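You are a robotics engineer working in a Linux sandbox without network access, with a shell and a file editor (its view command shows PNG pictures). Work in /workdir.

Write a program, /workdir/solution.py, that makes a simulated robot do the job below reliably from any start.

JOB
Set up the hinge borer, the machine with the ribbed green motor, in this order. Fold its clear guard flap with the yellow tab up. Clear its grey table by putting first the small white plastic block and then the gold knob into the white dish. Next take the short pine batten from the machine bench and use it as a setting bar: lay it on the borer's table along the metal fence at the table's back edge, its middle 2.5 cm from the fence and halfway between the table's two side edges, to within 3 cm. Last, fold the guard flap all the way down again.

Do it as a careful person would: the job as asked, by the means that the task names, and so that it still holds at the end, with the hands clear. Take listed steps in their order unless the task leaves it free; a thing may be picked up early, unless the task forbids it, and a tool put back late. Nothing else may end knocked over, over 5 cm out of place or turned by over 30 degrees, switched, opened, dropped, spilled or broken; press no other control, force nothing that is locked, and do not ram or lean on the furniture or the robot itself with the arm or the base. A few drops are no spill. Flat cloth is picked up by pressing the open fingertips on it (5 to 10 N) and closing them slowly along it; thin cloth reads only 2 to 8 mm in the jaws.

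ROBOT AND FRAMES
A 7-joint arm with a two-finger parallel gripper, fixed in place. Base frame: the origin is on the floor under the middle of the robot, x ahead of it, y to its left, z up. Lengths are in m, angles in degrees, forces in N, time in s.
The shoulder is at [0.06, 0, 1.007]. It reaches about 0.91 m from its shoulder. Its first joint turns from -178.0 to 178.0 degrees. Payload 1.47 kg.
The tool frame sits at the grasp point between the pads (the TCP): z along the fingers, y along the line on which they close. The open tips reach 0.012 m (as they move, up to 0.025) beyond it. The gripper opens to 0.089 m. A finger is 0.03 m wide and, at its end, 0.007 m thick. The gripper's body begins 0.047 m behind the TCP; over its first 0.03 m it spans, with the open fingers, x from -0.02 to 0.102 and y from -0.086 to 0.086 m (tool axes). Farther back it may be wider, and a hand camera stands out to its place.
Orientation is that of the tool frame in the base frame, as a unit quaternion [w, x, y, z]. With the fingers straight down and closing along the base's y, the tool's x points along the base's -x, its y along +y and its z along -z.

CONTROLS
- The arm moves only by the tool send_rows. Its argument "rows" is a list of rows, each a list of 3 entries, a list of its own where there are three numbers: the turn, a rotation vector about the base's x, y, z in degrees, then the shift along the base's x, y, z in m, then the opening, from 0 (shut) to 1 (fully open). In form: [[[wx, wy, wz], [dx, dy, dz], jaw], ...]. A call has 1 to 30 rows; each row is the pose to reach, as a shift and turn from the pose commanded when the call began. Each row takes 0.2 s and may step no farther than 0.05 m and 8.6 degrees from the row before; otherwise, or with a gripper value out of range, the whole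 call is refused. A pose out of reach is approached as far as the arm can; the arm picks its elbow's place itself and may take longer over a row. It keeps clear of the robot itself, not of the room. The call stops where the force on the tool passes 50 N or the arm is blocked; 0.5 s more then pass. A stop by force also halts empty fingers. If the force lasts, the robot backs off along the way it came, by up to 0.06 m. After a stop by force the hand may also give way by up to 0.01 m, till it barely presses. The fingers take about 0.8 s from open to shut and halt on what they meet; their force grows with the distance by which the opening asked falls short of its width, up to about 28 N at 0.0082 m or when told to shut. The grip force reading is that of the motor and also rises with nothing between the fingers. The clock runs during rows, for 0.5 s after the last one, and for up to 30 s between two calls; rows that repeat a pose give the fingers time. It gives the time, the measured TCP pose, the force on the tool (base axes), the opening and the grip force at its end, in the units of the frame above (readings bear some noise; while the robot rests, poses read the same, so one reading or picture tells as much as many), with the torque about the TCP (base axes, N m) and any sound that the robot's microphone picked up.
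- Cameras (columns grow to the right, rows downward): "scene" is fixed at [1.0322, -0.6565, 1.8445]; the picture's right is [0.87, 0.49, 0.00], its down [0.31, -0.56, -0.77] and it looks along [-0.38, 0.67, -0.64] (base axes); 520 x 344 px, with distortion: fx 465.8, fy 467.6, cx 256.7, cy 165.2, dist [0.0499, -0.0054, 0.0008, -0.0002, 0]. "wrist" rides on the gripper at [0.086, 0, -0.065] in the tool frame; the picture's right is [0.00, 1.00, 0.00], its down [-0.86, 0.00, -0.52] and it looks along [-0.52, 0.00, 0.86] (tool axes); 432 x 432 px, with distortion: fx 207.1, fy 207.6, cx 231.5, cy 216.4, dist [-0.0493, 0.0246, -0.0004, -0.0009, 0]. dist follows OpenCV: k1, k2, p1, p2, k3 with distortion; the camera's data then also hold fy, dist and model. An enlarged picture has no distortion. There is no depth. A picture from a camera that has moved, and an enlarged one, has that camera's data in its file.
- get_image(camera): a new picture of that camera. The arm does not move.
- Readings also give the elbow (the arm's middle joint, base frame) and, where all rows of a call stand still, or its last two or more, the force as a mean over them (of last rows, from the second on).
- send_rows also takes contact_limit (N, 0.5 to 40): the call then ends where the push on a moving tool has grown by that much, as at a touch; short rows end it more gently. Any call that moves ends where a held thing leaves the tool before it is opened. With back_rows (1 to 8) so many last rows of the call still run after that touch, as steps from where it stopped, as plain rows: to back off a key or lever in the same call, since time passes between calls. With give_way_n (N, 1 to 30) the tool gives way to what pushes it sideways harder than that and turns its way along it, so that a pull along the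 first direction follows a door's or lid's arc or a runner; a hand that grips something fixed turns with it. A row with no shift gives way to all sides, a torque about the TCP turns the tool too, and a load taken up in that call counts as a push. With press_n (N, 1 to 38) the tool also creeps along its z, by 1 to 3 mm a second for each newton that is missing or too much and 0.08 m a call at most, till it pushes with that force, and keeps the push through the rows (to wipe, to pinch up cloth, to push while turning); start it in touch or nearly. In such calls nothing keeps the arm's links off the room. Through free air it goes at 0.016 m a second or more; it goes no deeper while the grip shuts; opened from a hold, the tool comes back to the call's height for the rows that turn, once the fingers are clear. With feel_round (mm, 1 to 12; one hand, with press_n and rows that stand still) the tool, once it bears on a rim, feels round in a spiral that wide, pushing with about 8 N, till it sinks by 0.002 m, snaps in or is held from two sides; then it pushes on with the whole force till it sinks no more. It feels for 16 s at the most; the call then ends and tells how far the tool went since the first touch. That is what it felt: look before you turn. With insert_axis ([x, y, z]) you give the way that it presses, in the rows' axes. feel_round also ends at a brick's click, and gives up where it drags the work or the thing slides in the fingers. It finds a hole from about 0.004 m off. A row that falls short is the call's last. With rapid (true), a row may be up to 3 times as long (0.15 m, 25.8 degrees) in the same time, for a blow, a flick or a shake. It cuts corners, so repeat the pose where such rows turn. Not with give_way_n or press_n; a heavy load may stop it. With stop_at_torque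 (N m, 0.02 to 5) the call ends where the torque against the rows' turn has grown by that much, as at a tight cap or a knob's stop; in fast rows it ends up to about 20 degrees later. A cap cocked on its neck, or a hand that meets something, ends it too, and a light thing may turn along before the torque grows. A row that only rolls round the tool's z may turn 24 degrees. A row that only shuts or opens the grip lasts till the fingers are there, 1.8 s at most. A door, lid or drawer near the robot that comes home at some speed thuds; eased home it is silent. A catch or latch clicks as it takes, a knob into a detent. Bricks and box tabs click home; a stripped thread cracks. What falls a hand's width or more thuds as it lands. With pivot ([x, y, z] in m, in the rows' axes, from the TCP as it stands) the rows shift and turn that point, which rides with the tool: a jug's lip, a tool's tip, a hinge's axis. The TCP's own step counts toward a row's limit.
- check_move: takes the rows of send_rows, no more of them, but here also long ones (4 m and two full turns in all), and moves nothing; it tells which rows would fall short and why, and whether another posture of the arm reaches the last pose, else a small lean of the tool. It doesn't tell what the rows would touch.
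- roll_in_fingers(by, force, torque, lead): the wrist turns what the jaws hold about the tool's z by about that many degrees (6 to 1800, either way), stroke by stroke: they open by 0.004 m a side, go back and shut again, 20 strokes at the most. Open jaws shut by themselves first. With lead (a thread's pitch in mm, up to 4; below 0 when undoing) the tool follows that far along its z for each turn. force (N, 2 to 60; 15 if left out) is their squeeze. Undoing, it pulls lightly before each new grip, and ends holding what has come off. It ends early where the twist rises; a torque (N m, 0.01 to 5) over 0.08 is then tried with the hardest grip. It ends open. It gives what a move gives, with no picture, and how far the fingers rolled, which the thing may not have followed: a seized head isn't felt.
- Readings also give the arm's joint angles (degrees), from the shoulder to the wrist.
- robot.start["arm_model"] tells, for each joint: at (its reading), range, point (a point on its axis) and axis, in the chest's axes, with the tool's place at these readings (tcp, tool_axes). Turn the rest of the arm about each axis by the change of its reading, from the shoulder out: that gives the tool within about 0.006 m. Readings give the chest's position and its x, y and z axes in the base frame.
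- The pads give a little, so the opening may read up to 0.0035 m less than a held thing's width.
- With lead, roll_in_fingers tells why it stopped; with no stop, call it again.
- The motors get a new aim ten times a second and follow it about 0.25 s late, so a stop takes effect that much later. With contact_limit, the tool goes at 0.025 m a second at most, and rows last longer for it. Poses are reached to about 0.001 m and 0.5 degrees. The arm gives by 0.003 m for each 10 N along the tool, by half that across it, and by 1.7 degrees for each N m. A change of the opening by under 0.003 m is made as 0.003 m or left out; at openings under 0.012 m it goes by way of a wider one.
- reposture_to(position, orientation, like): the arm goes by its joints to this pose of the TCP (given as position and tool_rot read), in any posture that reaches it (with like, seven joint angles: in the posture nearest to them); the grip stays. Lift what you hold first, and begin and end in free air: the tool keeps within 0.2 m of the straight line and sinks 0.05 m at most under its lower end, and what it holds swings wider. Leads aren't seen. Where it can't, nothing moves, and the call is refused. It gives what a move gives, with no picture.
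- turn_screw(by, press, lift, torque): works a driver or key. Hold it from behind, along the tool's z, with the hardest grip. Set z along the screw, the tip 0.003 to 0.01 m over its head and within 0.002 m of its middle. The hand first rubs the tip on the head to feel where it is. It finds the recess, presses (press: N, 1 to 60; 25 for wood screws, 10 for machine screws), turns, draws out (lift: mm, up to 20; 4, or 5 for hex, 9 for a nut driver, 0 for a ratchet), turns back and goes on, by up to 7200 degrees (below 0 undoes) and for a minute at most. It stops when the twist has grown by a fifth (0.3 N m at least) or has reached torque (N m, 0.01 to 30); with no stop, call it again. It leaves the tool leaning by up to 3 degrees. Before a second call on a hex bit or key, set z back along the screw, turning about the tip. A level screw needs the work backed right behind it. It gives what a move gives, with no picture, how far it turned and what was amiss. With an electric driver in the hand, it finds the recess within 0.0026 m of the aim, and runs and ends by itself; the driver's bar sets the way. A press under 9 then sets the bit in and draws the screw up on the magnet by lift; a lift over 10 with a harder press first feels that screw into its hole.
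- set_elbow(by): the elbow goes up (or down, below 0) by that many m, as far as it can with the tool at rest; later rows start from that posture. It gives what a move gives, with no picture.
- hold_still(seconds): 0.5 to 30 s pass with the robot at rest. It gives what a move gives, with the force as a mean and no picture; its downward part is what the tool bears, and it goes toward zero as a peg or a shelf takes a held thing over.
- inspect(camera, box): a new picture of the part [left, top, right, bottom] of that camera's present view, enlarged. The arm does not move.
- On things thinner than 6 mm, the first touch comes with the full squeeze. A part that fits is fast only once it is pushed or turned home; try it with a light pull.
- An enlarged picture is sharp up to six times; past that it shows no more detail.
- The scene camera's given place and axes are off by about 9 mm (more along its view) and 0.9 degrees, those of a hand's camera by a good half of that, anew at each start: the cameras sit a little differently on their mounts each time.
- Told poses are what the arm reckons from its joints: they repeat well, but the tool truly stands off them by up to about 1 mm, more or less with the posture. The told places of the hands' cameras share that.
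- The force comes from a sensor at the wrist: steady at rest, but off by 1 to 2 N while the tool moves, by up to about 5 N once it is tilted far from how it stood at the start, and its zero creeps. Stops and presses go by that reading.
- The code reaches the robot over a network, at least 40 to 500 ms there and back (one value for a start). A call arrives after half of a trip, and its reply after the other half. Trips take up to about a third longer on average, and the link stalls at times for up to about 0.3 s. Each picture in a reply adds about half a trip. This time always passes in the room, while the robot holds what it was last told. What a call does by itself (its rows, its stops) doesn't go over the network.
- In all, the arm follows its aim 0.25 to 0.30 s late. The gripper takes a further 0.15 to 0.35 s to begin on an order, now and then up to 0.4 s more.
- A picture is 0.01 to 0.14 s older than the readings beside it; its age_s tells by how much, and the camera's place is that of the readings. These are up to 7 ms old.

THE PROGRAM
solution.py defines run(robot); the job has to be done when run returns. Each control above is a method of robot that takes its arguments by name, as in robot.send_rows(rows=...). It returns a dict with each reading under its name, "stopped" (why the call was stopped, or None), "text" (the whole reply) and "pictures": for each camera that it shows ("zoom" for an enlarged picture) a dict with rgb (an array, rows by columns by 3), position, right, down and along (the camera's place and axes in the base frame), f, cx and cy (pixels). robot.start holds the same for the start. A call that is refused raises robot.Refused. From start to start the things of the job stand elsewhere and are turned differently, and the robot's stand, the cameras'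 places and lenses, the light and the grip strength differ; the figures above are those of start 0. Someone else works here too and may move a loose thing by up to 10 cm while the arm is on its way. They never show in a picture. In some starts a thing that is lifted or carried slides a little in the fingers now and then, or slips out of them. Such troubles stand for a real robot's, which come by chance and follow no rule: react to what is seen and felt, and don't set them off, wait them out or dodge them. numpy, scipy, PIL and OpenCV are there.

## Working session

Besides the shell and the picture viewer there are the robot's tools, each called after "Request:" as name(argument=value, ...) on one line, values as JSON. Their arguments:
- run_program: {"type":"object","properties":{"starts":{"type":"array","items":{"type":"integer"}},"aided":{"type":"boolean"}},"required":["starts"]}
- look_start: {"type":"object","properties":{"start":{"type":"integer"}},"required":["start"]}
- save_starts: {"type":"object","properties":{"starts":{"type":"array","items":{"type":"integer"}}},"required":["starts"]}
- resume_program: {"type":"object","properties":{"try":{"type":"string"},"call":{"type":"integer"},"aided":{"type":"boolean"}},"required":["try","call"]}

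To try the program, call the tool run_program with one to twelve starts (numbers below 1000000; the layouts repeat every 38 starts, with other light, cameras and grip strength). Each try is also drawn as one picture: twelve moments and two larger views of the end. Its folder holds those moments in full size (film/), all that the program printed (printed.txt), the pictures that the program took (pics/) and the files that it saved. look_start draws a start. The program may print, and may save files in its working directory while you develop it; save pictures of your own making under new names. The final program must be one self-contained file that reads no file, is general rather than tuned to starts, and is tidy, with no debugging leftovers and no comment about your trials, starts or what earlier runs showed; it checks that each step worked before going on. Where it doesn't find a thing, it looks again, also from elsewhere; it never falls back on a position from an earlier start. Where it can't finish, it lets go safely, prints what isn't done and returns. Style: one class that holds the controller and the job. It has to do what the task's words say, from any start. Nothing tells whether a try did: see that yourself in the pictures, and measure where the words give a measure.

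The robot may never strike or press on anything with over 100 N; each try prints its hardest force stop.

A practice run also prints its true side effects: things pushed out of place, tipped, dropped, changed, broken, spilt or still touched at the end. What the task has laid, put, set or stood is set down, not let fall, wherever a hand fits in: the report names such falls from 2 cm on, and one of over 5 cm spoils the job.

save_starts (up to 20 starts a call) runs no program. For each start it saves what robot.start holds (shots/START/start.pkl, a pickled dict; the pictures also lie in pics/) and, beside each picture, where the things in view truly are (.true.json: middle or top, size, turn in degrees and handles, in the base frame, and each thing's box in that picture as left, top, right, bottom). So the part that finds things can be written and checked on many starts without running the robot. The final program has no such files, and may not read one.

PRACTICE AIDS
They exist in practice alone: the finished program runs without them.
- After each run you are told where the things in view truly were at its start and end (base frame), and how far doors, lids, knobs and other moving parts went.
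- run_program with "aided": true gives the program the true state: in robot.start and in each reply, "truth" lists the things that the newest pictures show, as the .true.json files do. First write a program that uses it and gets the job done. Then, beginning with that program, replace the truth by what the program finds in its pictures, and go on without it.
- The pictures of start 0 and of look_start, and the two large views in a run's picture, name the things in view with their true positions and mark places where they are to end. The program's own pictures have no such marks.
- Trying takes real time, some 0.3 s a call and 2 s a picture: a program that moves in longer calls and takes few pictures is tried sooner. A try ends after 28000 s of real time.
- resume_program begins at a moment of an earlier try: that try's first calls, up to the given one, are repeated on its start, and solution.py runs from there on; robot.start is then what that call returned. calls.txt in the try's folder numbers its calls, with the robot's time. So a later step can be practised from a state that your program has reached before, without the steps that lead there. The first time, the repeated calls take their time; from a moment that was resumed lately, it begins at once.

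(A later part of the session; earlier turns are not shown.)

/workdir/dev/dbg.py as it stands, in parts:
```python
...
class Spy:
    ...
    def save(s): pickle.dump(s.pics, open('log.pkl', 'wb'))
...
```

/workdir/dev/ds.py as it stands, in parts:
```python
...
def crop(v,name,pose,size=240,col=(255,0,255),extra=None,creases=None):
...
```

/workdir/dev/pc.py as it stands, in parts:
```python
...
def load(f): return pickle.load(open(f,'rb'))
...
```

View /workdir/runs/029_start176/film.png

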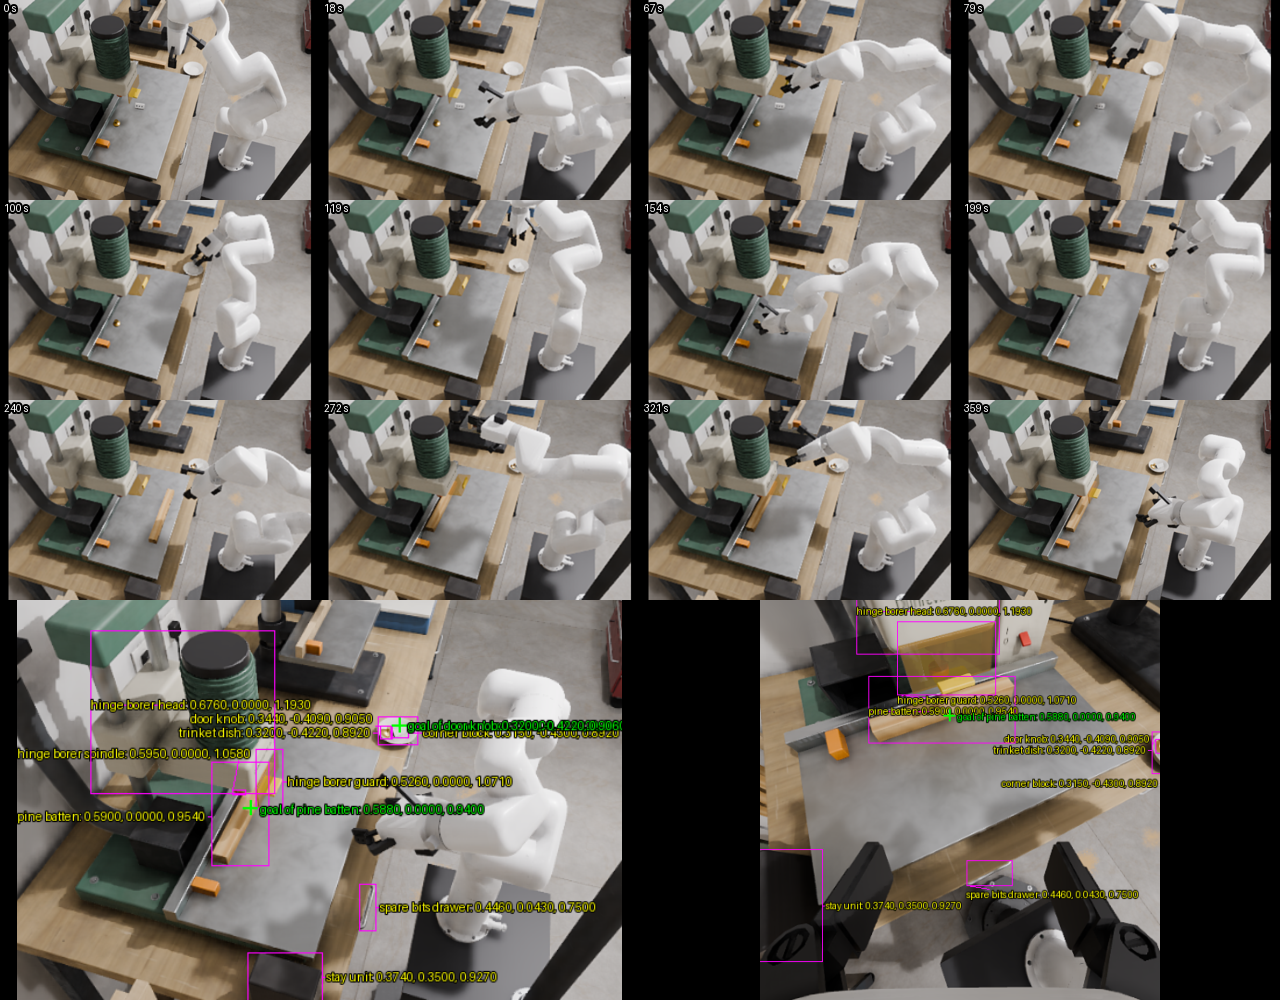

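View /workdir/runs/029_start160/film.png

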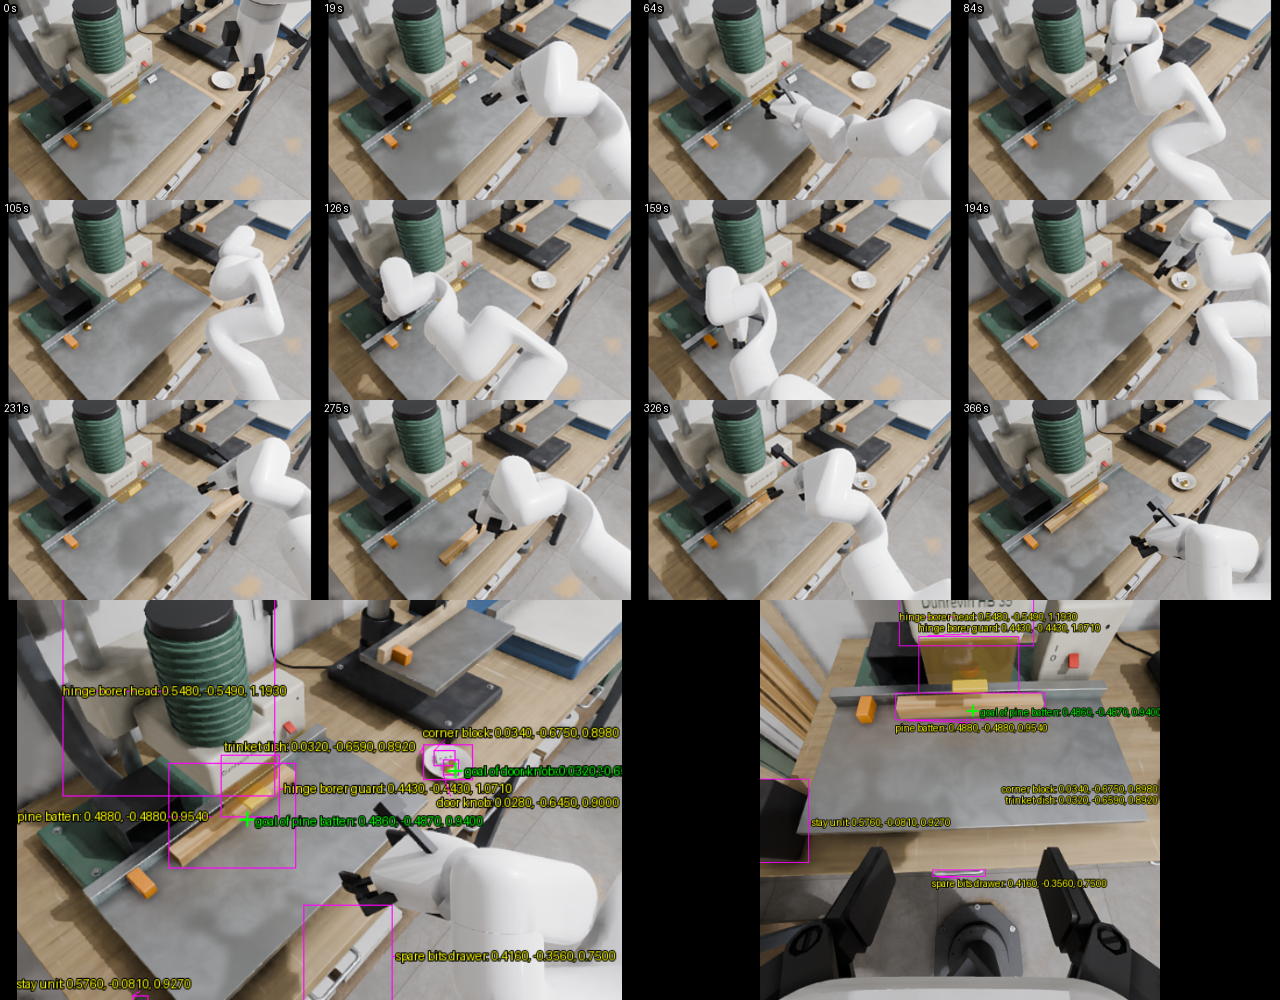

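```bash
cd /workdir/runs && for s in 159 160 175 176; do echo "== $s"; cat 029_start$s/printed.txt; done; ls 029_start176 029_start176/film 029_start176/pics | head -120; cat 029_start176/calls.txt | cut -c1-170 | head -150
```

```text
== 159
== 160
The batten slipped out of the fingers and is looked for again.
== 175
== 176
029_start176:
calls.txt
film
film.png
pics
printed.txt
solution.py

029_start176/film:
00_0s.png
01_18s.png
02_67s.png
03_79s.png
04_100s.png
05_119s.png
06_154s.png
07_199s.png
08_240s.png
09_272s.png
10_321s.png
11_359s.png

029_start176/pics:
000_scene.json
000_scene.png
000_wrist.json
000_wrist.png
006_wrist.json
006_wrist.png
012_wrist.json
012_wrist.png
017_wrist.json
017_wrist.png
019_wrist.json
019_wrist.png
035_wrist.json
035_wrist.png
042_wrist.json
042_wrist.png
045_wrist.json
045_wrist.png
052_wrist.json
052_wrist.png
053_wrist.json
053_wrist.png
055_wrist.json
055_wrist.png
058_wrist.json
058_wrist.png
064_wrist.json
064_wrist.png
070_wrist.json
070_wrist.png
073_wrist.json
073_wrist.png
076_wrist.json
076_wrist.png
080_wrist.json
080_wrist.png
087_wrist.json
087_wrist.png
090_wrist.json
090_wrist.png
099_wrist.json
099_wrist.png
105_wrist.json
105_wrist.png
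110_wrist.json
110_wrist.png
121_wrist.json
121_wrist.png
123_wrist.json
123_wrist.png
132_wrist.json
132_wrist.png
136_wrist.json
136_wrist.png
144_wrist.json
144_wrist.png
146_wrist.json
146_wrist.png
152_wrist.json
152_wrist.png
166_wrist.json
166_wrist.png
167_wrist.json
167_wrist.png
172_wrist.json
172_wrist.png
173_wrist.json
173_wrist.png
175_wrist.json
175_wrist.png
177_wrist.json
177_wrist.png
183_wrist.json
183_wrist.png
188_wrist.json
188_wrist.png
189_wrist.json
189_wrist.png
201_wrist.json
201_wrist.png
209_wrist.json
209_wrist.png
1 2.7 s reposture_to
2 4.0 s reposture_to
3 5.4 s reposture_to
4 6.8 s reposture_to
5 6.8 s get_image
6 9.0 s reposture_to
7 10.3 s reposture_to
8 11.7 s reposture_to
9 13.1 s reposture_to
10 13.1 s get_image
11 15.1 s reposture_to
12 16.7 s reposture_to
13 18.2 s reposture_to
14 18.3 s get_image
15 21.4 s send_rows
16 21.5 s get_image
17 53.1 s send_rows
18 54.9 s reposture_to
19 56.5 s reposture_to
20 57.9 s reposture_to
21 59.1 s reposture_to
22 61.3 s send_rows
23 63.1 s send_rows
24 66.7 s send_rows
25 71.3 s send_rows
26 73.3 s send_rows
27 74.7 s send_rows
28 74.8 s get_image
29 77.0 s send_rows
30 78.2 s reposture_to
31 79.4 s reposture_to
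32 80.6 s reposture_to
33 81.9 s reposture_to
34 82.0 s get_image
35 85.5 s send_rows
36 85.6 s get_image
37 90.0 s send_rows
38 91.6 s send_rows
39 94.8 s send_rows
40 99.8 s send_rows
41 99.9 s get_image
42 100.0 s get_image
43 103.1 s send_rows
44 103.1 s get_image
45 106.7 s send_rows
46 106.7 s get_image
47 108.0 s send_rows
48 110.7 s send_rows
49 112.3 s send_rows
50 114.3 s send_rows
51 114.3 s get_image
52 115.8 s reposture_to
53 117.1 s reposture_to
54 118.5 s reposture_to
55 120.3 s send_rows
56 120.3 s get_image
57 123.4 s reposture_to
58 124.7 s reposture_to
59 124.7 s get_image
60 128.6 s send_rows
61 128.6 s get_image
62 131.8 s reposture_to
63 133.2 s reposture_to
64 134.4 s reposture_to
65 134.4 s get_image
66 145.3 s send_rows
67 147.6 s reposture_to
68 148.9 s reposture_to
69 150.1 s reposture_to
70 151.9 s reposture_to
71 151.9 s get_image
72 153.6 s send_rows
73 153.6 s get_image
74 156.1 s send_rows
75 157.6 s send_rows
76 159.8 s send_rows
77 173.0 s reposture_to
78 174.7 s reposture_to
79 176.2 s reposture_to
80 177.8 s reposture_to
81 177.8 s get_image
82 179.7 s send_rows
83 181.7 s send_rows
84 183.3 s send_rows
85 185.3 s send_rows
86 185.3 s get_image
87 187.2 s reposture_to
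88 188.5 s reposture_to
89 189.8 s reposture_to
90 191.8 s send_rows
91 191.8 s get_image
92 198.7 s send_rows
93 201.9 s reposture_to
94 203.3 s reposture_to
95 204.9 s reposture_to
96 206.2 s reposture_to
97 207.5 s reposture_to
98 208.8 s reposture_to
99 210.1 s reposture_to
100 210.2 s get_image
101 212.1 s send_rows
102 212.1 s get_image
103 214.5 s send_rows
104 216.1 s send_rows
105 220.3 s send_rows
106 227.1 s send_rows
107 228.7 s send_rows
108 230.5 s send_rows
109 232.9 s send_rows
110 232.9 s get_image
111 234.5 s reposture_to
112 236.1 s reposture_to
113 238.1 s send_rows
114 238.1 s get_image
115 240.4 s send_rows
116 242.5 s reposture_to
117 243.9 s reposture_to
118 245.4 s reposture_to
119 246.8 s reposture_to
120 248.2 s reposture_to
121 248.3 s get_image
122 249.7 s send_rows
123 249.8 s get_image
124 251.8 s send_rows
125 258.4 s send_rows
126 262.0 s send_rows
127 264.8 s send_rows
128 264.8 s get_image
129 268.1 s reposture_to
130 269.6 s reposture_to
131 271.0 s reposture_to
132 272.3 s reposture_to
133 273.7 s reposture_to
134 275.1 s reposture_to
135 276.5 s reposture_to
136 277.8 s reposture_to
137 279.2 s reposture_to
138 280.1 s reposture_to
139 281.5 s reposture_to
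140 283.7 s send_rows
141 283.7 s get_image
142 283.8 s get_image
143 285.2 s reposture_to
144 286.4 s reposture_to
145 287.7 s reposture_to
146 287.8 s get_image
147 287.9 s get_image
148 290.2 s send_rows
149 290.3 s get_image
150 293.0 s send_rows
```

```bash
cd /workdir && cat > /tmp/m176.py <<'E'
import json, numpy as np, glob
from PIL import Image, ImageDraw
d='runs/029_start176/pics/'
names=['045','052','053','055','058','064','070','099','105','110','121','123']
P=np.array([0.33,-0.405,0.895])
tiles=[]
for n in names:
    im=Image.open(d+n+'_wrist.png').convert('RGB'); j=json.load(open(d+n+'_wrist.json'))
    v=P-np.array(j['position']); z=v@np.array(j['along'])
    u=j['cx']+j['f']*(v@np.array(j['right']))/z; w=j['cy']+j['f']*(v@np.array(j['down']))/z
    r=int(max(30,min(200,j['f']*0.11/abs(z))))
    t=im.crop((int(u-r),int(w-r),int(u+r),int(w+r))).resize((320,320),Image.LANCZOS)
    dr=ImageDraw.Draw(t); dr.text((4,4),n,fill=(255,0,0))
    for Q,c in (([0.341,-0.387,0.9],(255,0,0)),([0.32,-0.422,0.9],(0,160,255))):
        v=np.array(Q)-np.array(j['position']); z=v@np.array(j['along'])
        a=j['cx']+j['f']*(v@np.array(j['right']))/z; b=j['cy']+j['f']*(v@np.array(j['down']))/z
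        a=(a-int(u-r))*160/r; b=(b-int(w-r))*160/r
        dr.ellipse((a-2,b-2,a+2,b+2),fill=c)
    tiles.append(t)
M=Image.new('RGB',(1280,960))
for i,t in enumerate(tiles): M.paste(t,((i%4)*320,(i//4)*320))
M.save('/tmp/m176.png')
E
python3 /tmp/m176.py
```

```text
(no output)
```

View /tmp/m176.png

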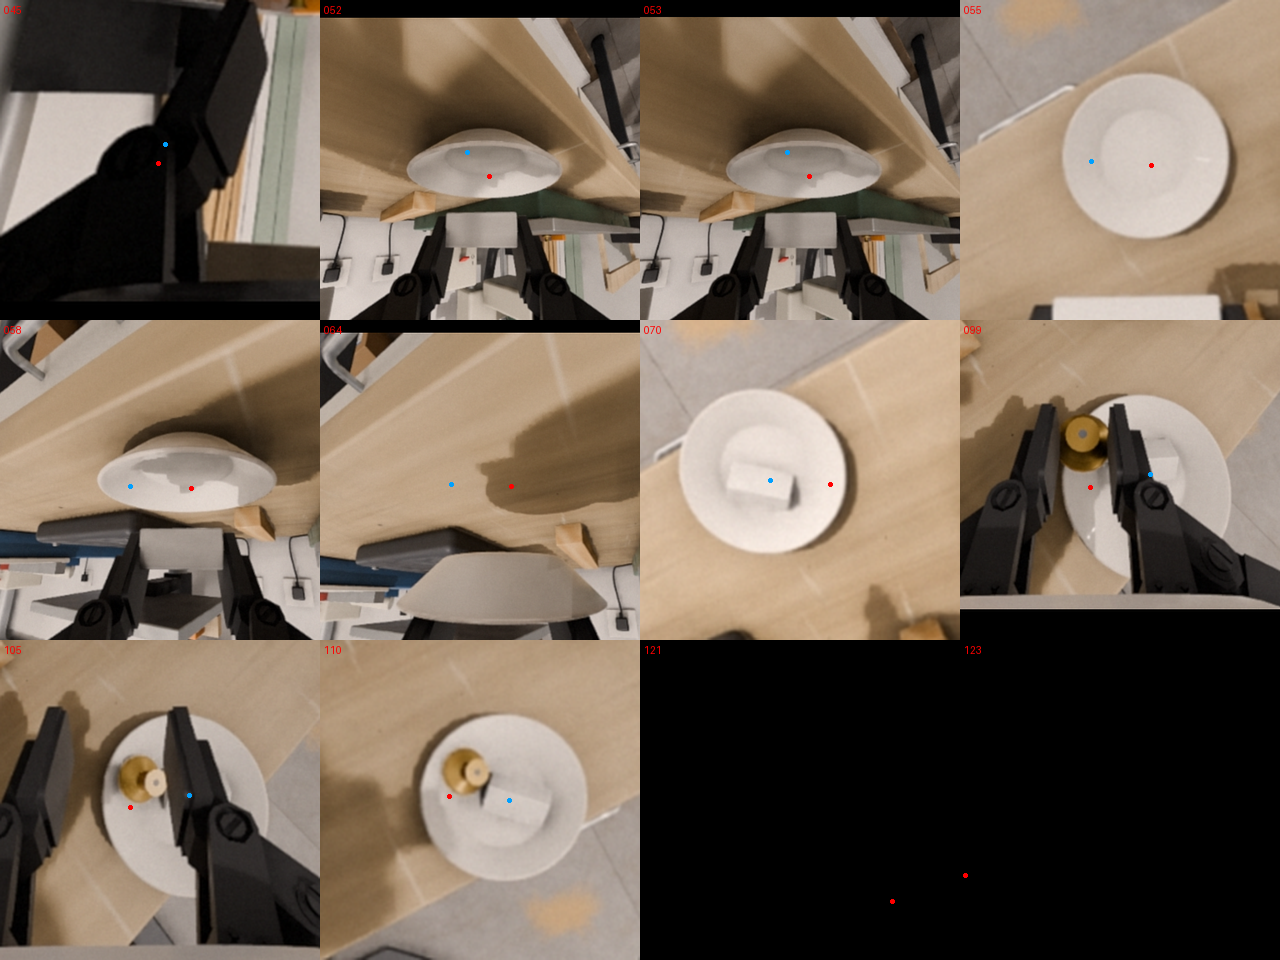

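```bash
cd /workdir && python3 - <<'E'
from PIL import Image
import json
d='runs/029_start176/pics/'
M=Image.new('RGB',(1296,432))
for i,n in enumerate(['058','064','070']):
    M.paste(Image.open(d+n+'_wrist.png').convert('RGB'),(i*432,0))
    j=json.load(open(d+n+'_wrist.json')); print(n,{k:j[k] for k in j if k in('position','right','down','along','age_s')})
M.save('/tmp/m176b.png')
E
ls src dev; grep -n "def " solution.py
```

```text
058 {'position': [0.2283, -0.3309, 0.9458], 'right': [0.4588, 0.8885, 0.0022], 'down': [0.2305, -0.1214, 0.9655], 'along': [0.8581, -0.4425, -0.2605], 'age_s': 0.029}
064 {'position': [0.2304, -0.3312, 0.9721], 'right': [0.4652, 0.8852, 0.0007], 'down': [0.2239, -0.1184, 0.9674], 'along': [0.8564, -0.4499, -0.2533], 'age_s': 0.028}
070 {'position': [0.2661, -0.3503, 1.1678], 'right': [0.4588, 0.8885, -0.0038], 'down': [0.7911, -0.4066, 0.4569], 'along': [0.4045, -0.2126, -0.8895], 'age_s': 0.04}
dev:
aid.py
ba1.py
base.py
c.py
calib.pkl
cam.py
dbg.py
ds.py
e1.py
e14.npy
e2.py
e3.py
e4.py
e5.py
e6.py
e7.py
e8.py
edit.py
fake.py
final_v1.py
final_v2.py
fit1.py
gaps.py
gsum.py
gtest.py
h.py
kin.py
kin0.py
log.py
m0.png
m12.png
m24.png
m36.png
mk.sh
mont.py
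names.py
ov.py
ov2.py
ovl.py
pc.py
sheet.py
show.py
src_bak18
src_bak19
t.png
t.py
t1.py
t10.py
t11.py
t12.py
t13.py
t14.py
t15.py
t2.py
t3.py
t4.py
t5.py
t6.py
t7.py
t8.py
t9.py
v.py

src:
a_head.py
b_see.py
c_motion.py
d_view.py
e_job.py
f_tail.py
93:def turn(axis, degrees):
98:def aim(heading, pitch, roll=0.0):
103:def unit(vectors):
107:def box(bounds):
113:def stack(boxes):
117:def point_gaps(points, boxes):
125:def box_gaps(a, b):
140:def sample_path(path, step=0.01, degrees=5.0):
152:def corners(shape):
157:def moved(pose, shift):
161:def depth_of(name, axes):
166:def uprighting(direction):
171:def levelled(name, axes):
177:def heading_of(axes):
181:def heading_to(start, goal):
185:def is_hidden(eye, points, boxes):
195:def wrap(degrees, period=360):
199:def tightness(gap):
204:def top_at(point, margin=0.0):
214:def tip_reach(width):
219:def hand_boxes(width):
238:def edges_of(vertices, spacing):
251:def lathe(profile, sides):
257:def read_picture(picture):
275:def project(view, points):
281:def colours_at(view, pixels):
287:def depth_map(view, boxes):
300:def in_sight(view, pixels, depths):
307:def contour(view, edges, places, axes, creases):
327:def shown_share(name, view, centre, axes):
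335:def climb(score, start, steps, rounds):
345:def colour_fit(colours, kind):
351:def ring_colours(view, places, radius):
358:def may_show(name, view, places):
367:def outline_support(name, views, places, axes, blur, stride):
388:def hole_support(views, places, axes, blur):
404:def patch_support(views, places):
415:def outline_fit(name, views, places, axes, blur=0.0, stride=1, unseen=0.133):
478:    def __init__(self, robot):
497:    def read_arm_model(self):
512:    def chain(self, postures):
529:    def reach(self, postures, place, axes, rounds):
541:    def follow(self, postures, path):
558:    def plan_posture(self, path):
580:    def obstacles(self, without=()):
597:    def hand_room(self, places, axes, width, load=None, close=(), without=()):
619:    def path_room(self, path, width, **options):
622:    def arm_room(self, postures):
629:        def apart(group, centres, sizes):
633:        def fixed(table):
649:    def posture(self):
653:    def shoulder(self):
657:    def pose(self):
662:    def take_in(self, reading):
671:    def glide(self, path, step=0.03, **options):
685:    def set_jaws(self, width):
693:    def may_carry(places):
697:    def swing_is_free(self, start, goal, hand_need, arm_need):
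707:    def route_needs(self, goal):
714:    def find_route(self, goal, needs):
733:    def straighten(self, route, needs):
743:    def step_to(self, posture):
754:    def travel(self, goal):
773:    def choose(self, options):
792:    def can_glide(self, path, need=0.008):
796:    def go_to_start(self, path, posture):
811:    def view_of(self, picture, on_hand=True):
822:    def set_camera(self, view):
828:    def settle(self, view, slack=0.003, without=()):
840:    def snap(self):
843:    def locate_borer(self, views):
849:        def score(trials):
865:    def find_edges(self, view, reach, by_colour):
882:    def measure_borer(self, views):
884:        def apply(values):
890:        def misses(values):
895:        def costs(values, scale):
906:    def heights_at(self, name, spots):
926:    def resting(self, name, centre, axes):
932:    def refine(self, name, views, centre, axes, step, rounds=4, pull=0.0):
940:        def poses(trials):
944:        def score(trials):
952:    def search(self, name, views, around, radius, lying, headings):
984:    def recognise(self, name, views, radius):
997:    def guard_angle(self, expected):
1001:        def score(trials):
1013:    def view_pose(self, target, heading, slope, roll, distance):
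1019:    def go_to_view(self, target, distance, slope, side, rolls=(0, 180), marks=None):
1027:        def make(swing, tilt, roll, stretch):
1044:    def look_round(self, shift):
1050:    def survey(self):
1079:    def note(self, name, pose):
1090:    def contents(self):
1095:    def confirm(self, name, view):
1113:    def marks_on(self, name):
1118:    def find_nearby(self, name):
1142:    def find(self, name):
1157:    def guard_path(self, start, end, low_pitch, high_pitch):
1166:    def pull_guard(self, end, force):
1189:    def fold_guard(self, goal):
1209:    def floor_under(self, name):
1212:    def ways_out(self, pose, width, **options):
1229:    def grip_pose(self, point, floor, width, heading, pitch, roll, setback=0.0):
1241:    def small_grips(self, name):
1257:    def open_grips(self, name, grips, need=0.004):
1269:    def ease_at(self, name, centre):
1278:    def plan_small_pick(self, name, need):
1279:        def make(pose, held, wide):
1286:    def correction(self, name, planned):
1296:    def come_near(self, name, planned, near, step=0.012):
1306:    def take(self, name, path, posture, held, wide):
1333:    def let_go(self):
1340:    def carry(self, path, step=0.02):
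1344:    def set_down(self, depth, force):
1353:    def pusher_pose(self, axes, point, floor, direction):
1361:    def shove(self, name, strokes, force):
1363:        def make(poses, goal):
1394:    def sweep_out(self, name):
1414:    def drag(self, name):
1428:        def make(shift, tool, spot):
1460:    def can_slide(self, name, slide):
1471:    def in_dish(self, name):
1475:    def dish_turns(self):
1490:    def dish_path(self, final):
1509:    def carry_to_dish(self):
1532:    def put_down_in_dish(self):
1551:    def put_in_dish(self, name):
1570:    def batten_grips(self):
1587:    def batten_route(self, grip):
1592:        def tool(x, y, z, swing=0.0):
1603:    def plan_batten_pick(self):
1606:        def make(pose, held, wide):
1623:    def move_batten_to_table(self, plan):
1634:    def push_batten(self):
1647:    def lay_batten(self):
1669:    def raise_guard(self):
1677:    def check_dish(self):
1684:    def withdraw(self):
1692:    def run(self):
1709:def run(robot):
```

View /tmp/m176b.png

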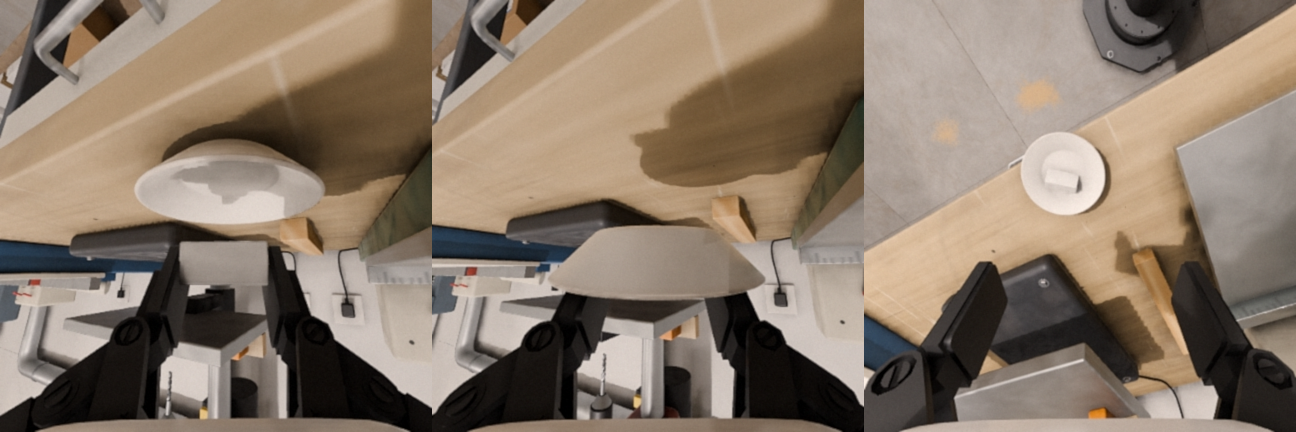

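```bash
cd /workdir && sed -n 1,92p solution.py && sed -n 205,256p solution.py && sed -n 660,695p solution.py
```

```text
"""Set up the hinge borer: guard up, clear the table, lay the setting bar, guard down.

All planning is done in the borer's frame: x points from the operator to the fence, y runs
along the fence to the left, z is the height over the floor, and the spindle stands at y = 0.
Where that frame lies, and where the loose things are, is found in the pictures.
"""
from itertools import compress, product
from types import SimpleNamespace

import cv2
import numpy as np
from scipy.optimize import least_squares
from scipy.spatial import ConvexHull
from scipy.spatial.transform import Rotation

# ---- The workshop, as boxes (x0, x1, y0, y1, z0, z1) in the borer's frame ----
BENCH_Z, TABLE_Z, FENCE_X = 0.88, 0.94, 0.100
FIXTURES = {
    "bench": (-0.258, 0.47, -2.0, 0.423, 0.70, BENCH_Z),
    "table": (-0.177, FENCE_X, -0.29, 0.29, 0.925, TABLE_Z),
    "foot": (-0.165, 0.36, -0.28, 0.28, 0.88, 0.925),
    "fence": (FENCE_X, 0.128, -0.29, 0.29, TABLE_Z, 0.965),
    "stop": (0.046, FENCE_X, 0.200, 0.225, 0.942, 0.965),
    "head": (0.018, 0.20, -0.069, 0.069, 1.093, 1.18),
    "cutter": (0.0605, 0.0955, -0.0175, 0.0175, 1.018, 1.035),
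    "shank": (0.072, 0.084, -0.006, 0.006, 1.035, 1.065),
    "chuck": (0.0605, 0.0955, -0.0175, 0.0175, 1.065, 1.095),
    "motor": (0.020, 0.14, -0.06, 0.06, 1.18, 1.40),
    "columns": (0.20, 0.32, -0.15, 0.15, 0.925, 1.52),
    "hood": (0.135, 0.26, 0.01, 0.17, 0.925, 1.035),
    "switch box": (0.143, 0.23, -0.277, -0.163, 0.925, 1.082),
    "switch": (0.115, 0.143, -0.22, -0.19, 0.99, 1.02),
    "feed lever": (-0.06, 0.28, -0.19, -0.12, 1.42, 1.65),
    "black case": (-0.225, -0.04, 0.29, 0.41, 0.88, 0.976),
    "drill foot": (-0.09, 0.30, -0.75, -0.51, 0.88, 0.916),
    "drill table": (-0.057, 0.16, -0.81, -0.46, 1.028, 1.05),
    "drill fence": (0.045, 0.125, -0.81, -0.46, 1.05, 1.09),
    "drill quill": (0.0, 0.32, -0.68, -0.58, 1.05, 1.32),
    "drill guard": (-0.10, 0.02, -0.70, -0.56, 1.23, 1.29),
    "drill head": (-0.05, 0.45, -0.73, -0.54, 1.31, 1.60),
    "wall": (0.46, 0.60, -2.0, 1.0, 0.0, 2.5),
    "side wall": (-1.5, 0.60, 0.50, 0.70, 0.0, 2.5),
}
HINGE = np.array([0.012, 0.0, 1.105])       # the guard turns about y through this point
GUARD_UP = 100.0
GUARD_PARTS = {"guard": (0.010, 0.014, -0.06, 0.06, 1.047, 1.105),      # as it hangs down
               "tab": (-0.009, 0.031, -0.025, 0.025, 1.047, 1.055)}
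FLAP = (0.0105, 0.0135, -0.0595, 0.0595, 1.050, 1.105)
TAB_FRONT = (-0.009, 0.011, -0.025, 0.025, 1.047, 1.055)
TAB_GRIP = np.array([-0.002, 0.0, 1.051])
SIZES = {"block": (0.020, 0.042, 0.020), "knob": (0.026, 0.026, 0.025),
         "dish": (0.110, 0.110, 0.024), "batten": (0.290, 0.034, 0.028)}
# The corners on which things stand: the block is a wedge, the others count as boxes.
BODIES = {name: np.array(list(product((-0.5, 0.5), repeat=3))) * size for name, size in SIZES.items()}
WEDGE = ((-0.01, -0.01), (0.01, -0.01), (0.01, 0.01), (0.004, 0.01), (-0.01, -0.004))
BODIES["block"] = np.array([(x, y, z) for x, z in WEDGE for y in (-0.021, 0.021)])
SMALL = ("block", "knob")
DISH_FLOOR = BENCH_Z + 0.008
TOPS = ("table", "bench")
WORK_SPAN = (-0.9, 0.35)                    # the stretch of the bench on which things are looked for
LEAST_GAP = 0.002
RELEASE = 0.012
BATTEN_GOAL = np.array([FENCE_X - 0.025, 0.0])

# ---- The robot ----
FULL_OPEN = 0.089
CAMERA_PLACE = np.array([0.086, 0.0, -0.065])
MOUNT_PLAY = np.array([0.01] * 3 + [0.005] * 3)   # how far the hand camera may be turned and shifted
SIGHT = 19.0                                # the middle of the hand camera's free view, off the fingers' line
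# Spheres (link, x, y, z, radius) round the arm as it stands straight up, in the chest's axes.
ARM_SPHERES = np.array([
    (1, 0.06, 0.075, 0.0, 0.055), (1, 0.06, 0.07, 0.09, 0.055), (1, 0.06, 0.0, 0.12, 0.05),
    (1, 0.06, 0.0, 0.19, 0.05), (2, 0.1125, 0.01, 0.293, 0.055), (3, 0.1125, -0.07, 0.293, 0.052),
    (3, 0.075, -0.07, 0.345, 0.05), (3, 0.04, -0.06, 0.39, 0.05), (3, 0.035, 0.0, 0.40, 0.048),
    (3, 0.035, 0.0, 0.45, 0.045), (4, 0.035, -0.005, 0.495, 0.045), (4, 0.035, -0.055, 0.54, 0.04),
    (4, 0.035, -0.065, 0.59, 0.04), (4, 0.035, -0.06, 0.6355, 0.045), (5, 0.035, 0.0, 0.6355, 0.047),
    (5, 0.0, 0.0, 0.635, 0.047), (5, -0.041, 0.0, 0.625, 0.047), (5, -0.015, 0.0, 0.675, 0.042),
    (5, -0.041, 0.0, 0.68, 0.04)])
# Spheres (x, y, z, radius) round the arm's column and the camera mast, in the chest's axes.
COLUMN_SPHERES = np.array([(0.06, 0.0, z, 0.068) for z in (0.0, -0.07, -0.14, -0.21)])
MAST_SPHERES = np.array([(-0.10, 0.18, z, 0.05) for z in np.arange(-0.25, 0.42, 0.05)]
                        + [(-0.08, 0.17, 0.47, 0.11)])
# The hand's rigid parts in the tool frame: centre, half size, turn about y.
HAND_PARTS = [((0.0, 0.0, -0.0585), (0.024, 0.051, 0.0115), 0), ((0.0, 0.0, -0.0925), (0.031, 0.051, 0.0225), 0),
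              ((0.0, 0.0, -0.1325), (0.037, 0.047, 0.0175), 0),
              ((0.0, -0.008, -0.165), (0.037, 0.045, 0.015), 0), ((-0.044, 0.0, -0.098), (0.011, 0.018, 0.018), 0),
              ((0.091, 0.0, -0.083), (0.012, 0.012, 0.012), -31), ((0.058, 0.0, -0.106), (0.027, 0.005, 0.005), -33)]
AHEAD, LEFT, UP = np.eye(3)


# ---- Geometry ----

    """The height of the top under a point, or None within `margin` of an edge or off the bench."""
    for name in TOPS:
        x0, x1, y0, y1, _, z = FIXTURES[name]
        inside = min(point[0] - x0, point[1] - y0, y1 - point[1])
        if inside > 0 and point[0] < x1:
            return z if inside >= margin else None
    return None


def tip_reach(width):
    """How far the fingertips stand beyond the TCP at this opening."""
    return np.sqrt(0.055 ** 2 - (width / 2 - 0.008) ** 2) - 0.0295


def hand_boxes(width):
    """The hand at this opening, as boxes in the tool frame."""
    boxes = [(centre, turn("y", angle), half) for centre, half, angle in HAND_PARTS]
    tip, y = tip_reach(width), width / 2
    knuckle = np.array([np.interp(width, (0, 0.049, 0.089), values)
                        for values in ((0.046, 0.067, 0.080), (-0.040, -0.050, -0.068))])
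    link = knuckle - (y + 0.011, tip - 0.043)
    middle = knuckle - link / 2
    for side in (1, -1):
        boxes += [((0, side * (y + 0.0035), tip - 0.02), np.eye(3), (0.015, 0.0035, 0.02)),
                  ((0, side * (y + 0.010), tip - 0.022), np.eye(3), (0.009, 0.004, 0.016)),
                  ((0, side * (y + 0.010), tip - 0.046), np.eye(3), (0.015, 0.009, 0.009)),
                  ((0, side * middle[0], middle[1]), turn("x", side * np.degrees(np.arctan2(link[1], link[0]))),
                   (0.009, np.linalg.norm(link) / 2 + 0.004, 0.007))]
    return boxes


# ---- Pictures ----

def edges_of(vertices, spacing):
    """Samples along the edges of a convex body: rows of a point and its two faces' normals."""
    hull, rows = ConvexHull(vertices), []
    for facet, (ends, others) in enumerate(zip(hull.simplices, hull.neighbors)):
        for k, other in enumerate(others):
            one, two = hull.equations[[facet, other], :3]
            if facet < other and one @ two < 0.999:
                start, end = hull.points[np.delete(ends, k)]
                count = max(1, round(np.linalg.norm(end - start) / spacing))
                rows += [(start + (end - start) * (i + 0.5) / count, one, two) for i in range(count)]
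    return np.array(rows)


def lathe(profile, sides):
    """The corners of a round body, from its (radius, height) profile."""
    return np.array([turn("z", 360 * k / sides) @ (radius, 0, height)
                     for radius, height in profile for k in range(sides)])


                self.axes.T @ Rotation.from_quat((x, y, z, w)).as_matrix())

    def take_in(self, reading):
        """Keep the readings of a move; if the jaws have lost their load, note where it fell."""
        self.reading = reading
        if self.held and (reading["opening"] < 0.006 or reading["grasp_force"] < 3):
            name = self.let_go()
            print(f"The {name} slipped out of the fingers and is looked for again.")
            if name not in self.contents():
                del self.things[name]

    def glide(self, path, step=0.03, **options):
        """Run rows through the poses of a path; tell whether the tool got to its end."""
        places, axes = sample_path([self.pose, *path], step, min(7.0, 2 + 250 * step))
        for first in range(1, len(places), 30):
            place, tool = self.pose
            shifts = (places[first:first + 30] - place) @ self.axes.T
            swings = Rotation.from_matrix(axes[first:first + 30] @ tool.T).as_rotvec(degrees=True) @ self.axes.T
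            jaw = min(1.0, self.width / FULL_OPEN)
            self.take_in(self.robot.send_rows(
                rows=[[swing.tolist(), shift.tolist(), jaw] for swing, shift in zip(swings, shifts)], **options))
            if self.reading["stopped"] or np.linalg.norm(self.pose[0] - places[first:first + 30][-1]) > 0.01:
                return False
        return True

    def set_jaws(self, width):
        """Open or shut the fingers where they stand; give the opening that they come to."""
        if width != self.width:
            self.width = width
            self.reading = self.robot.send_rows(rows=[[[0, 0, 0], [0, 0, 0], min(1.0, width / FULL_OPEN)]] * 3)
        return self.reading["opening"]

    @staticmethod
    def may_carry(places):
        """A load stays low and over the bench."""
        return places[:, 0].min() > FIXTURES["bench"][0] and places[:, 2].max() < 1.2
```

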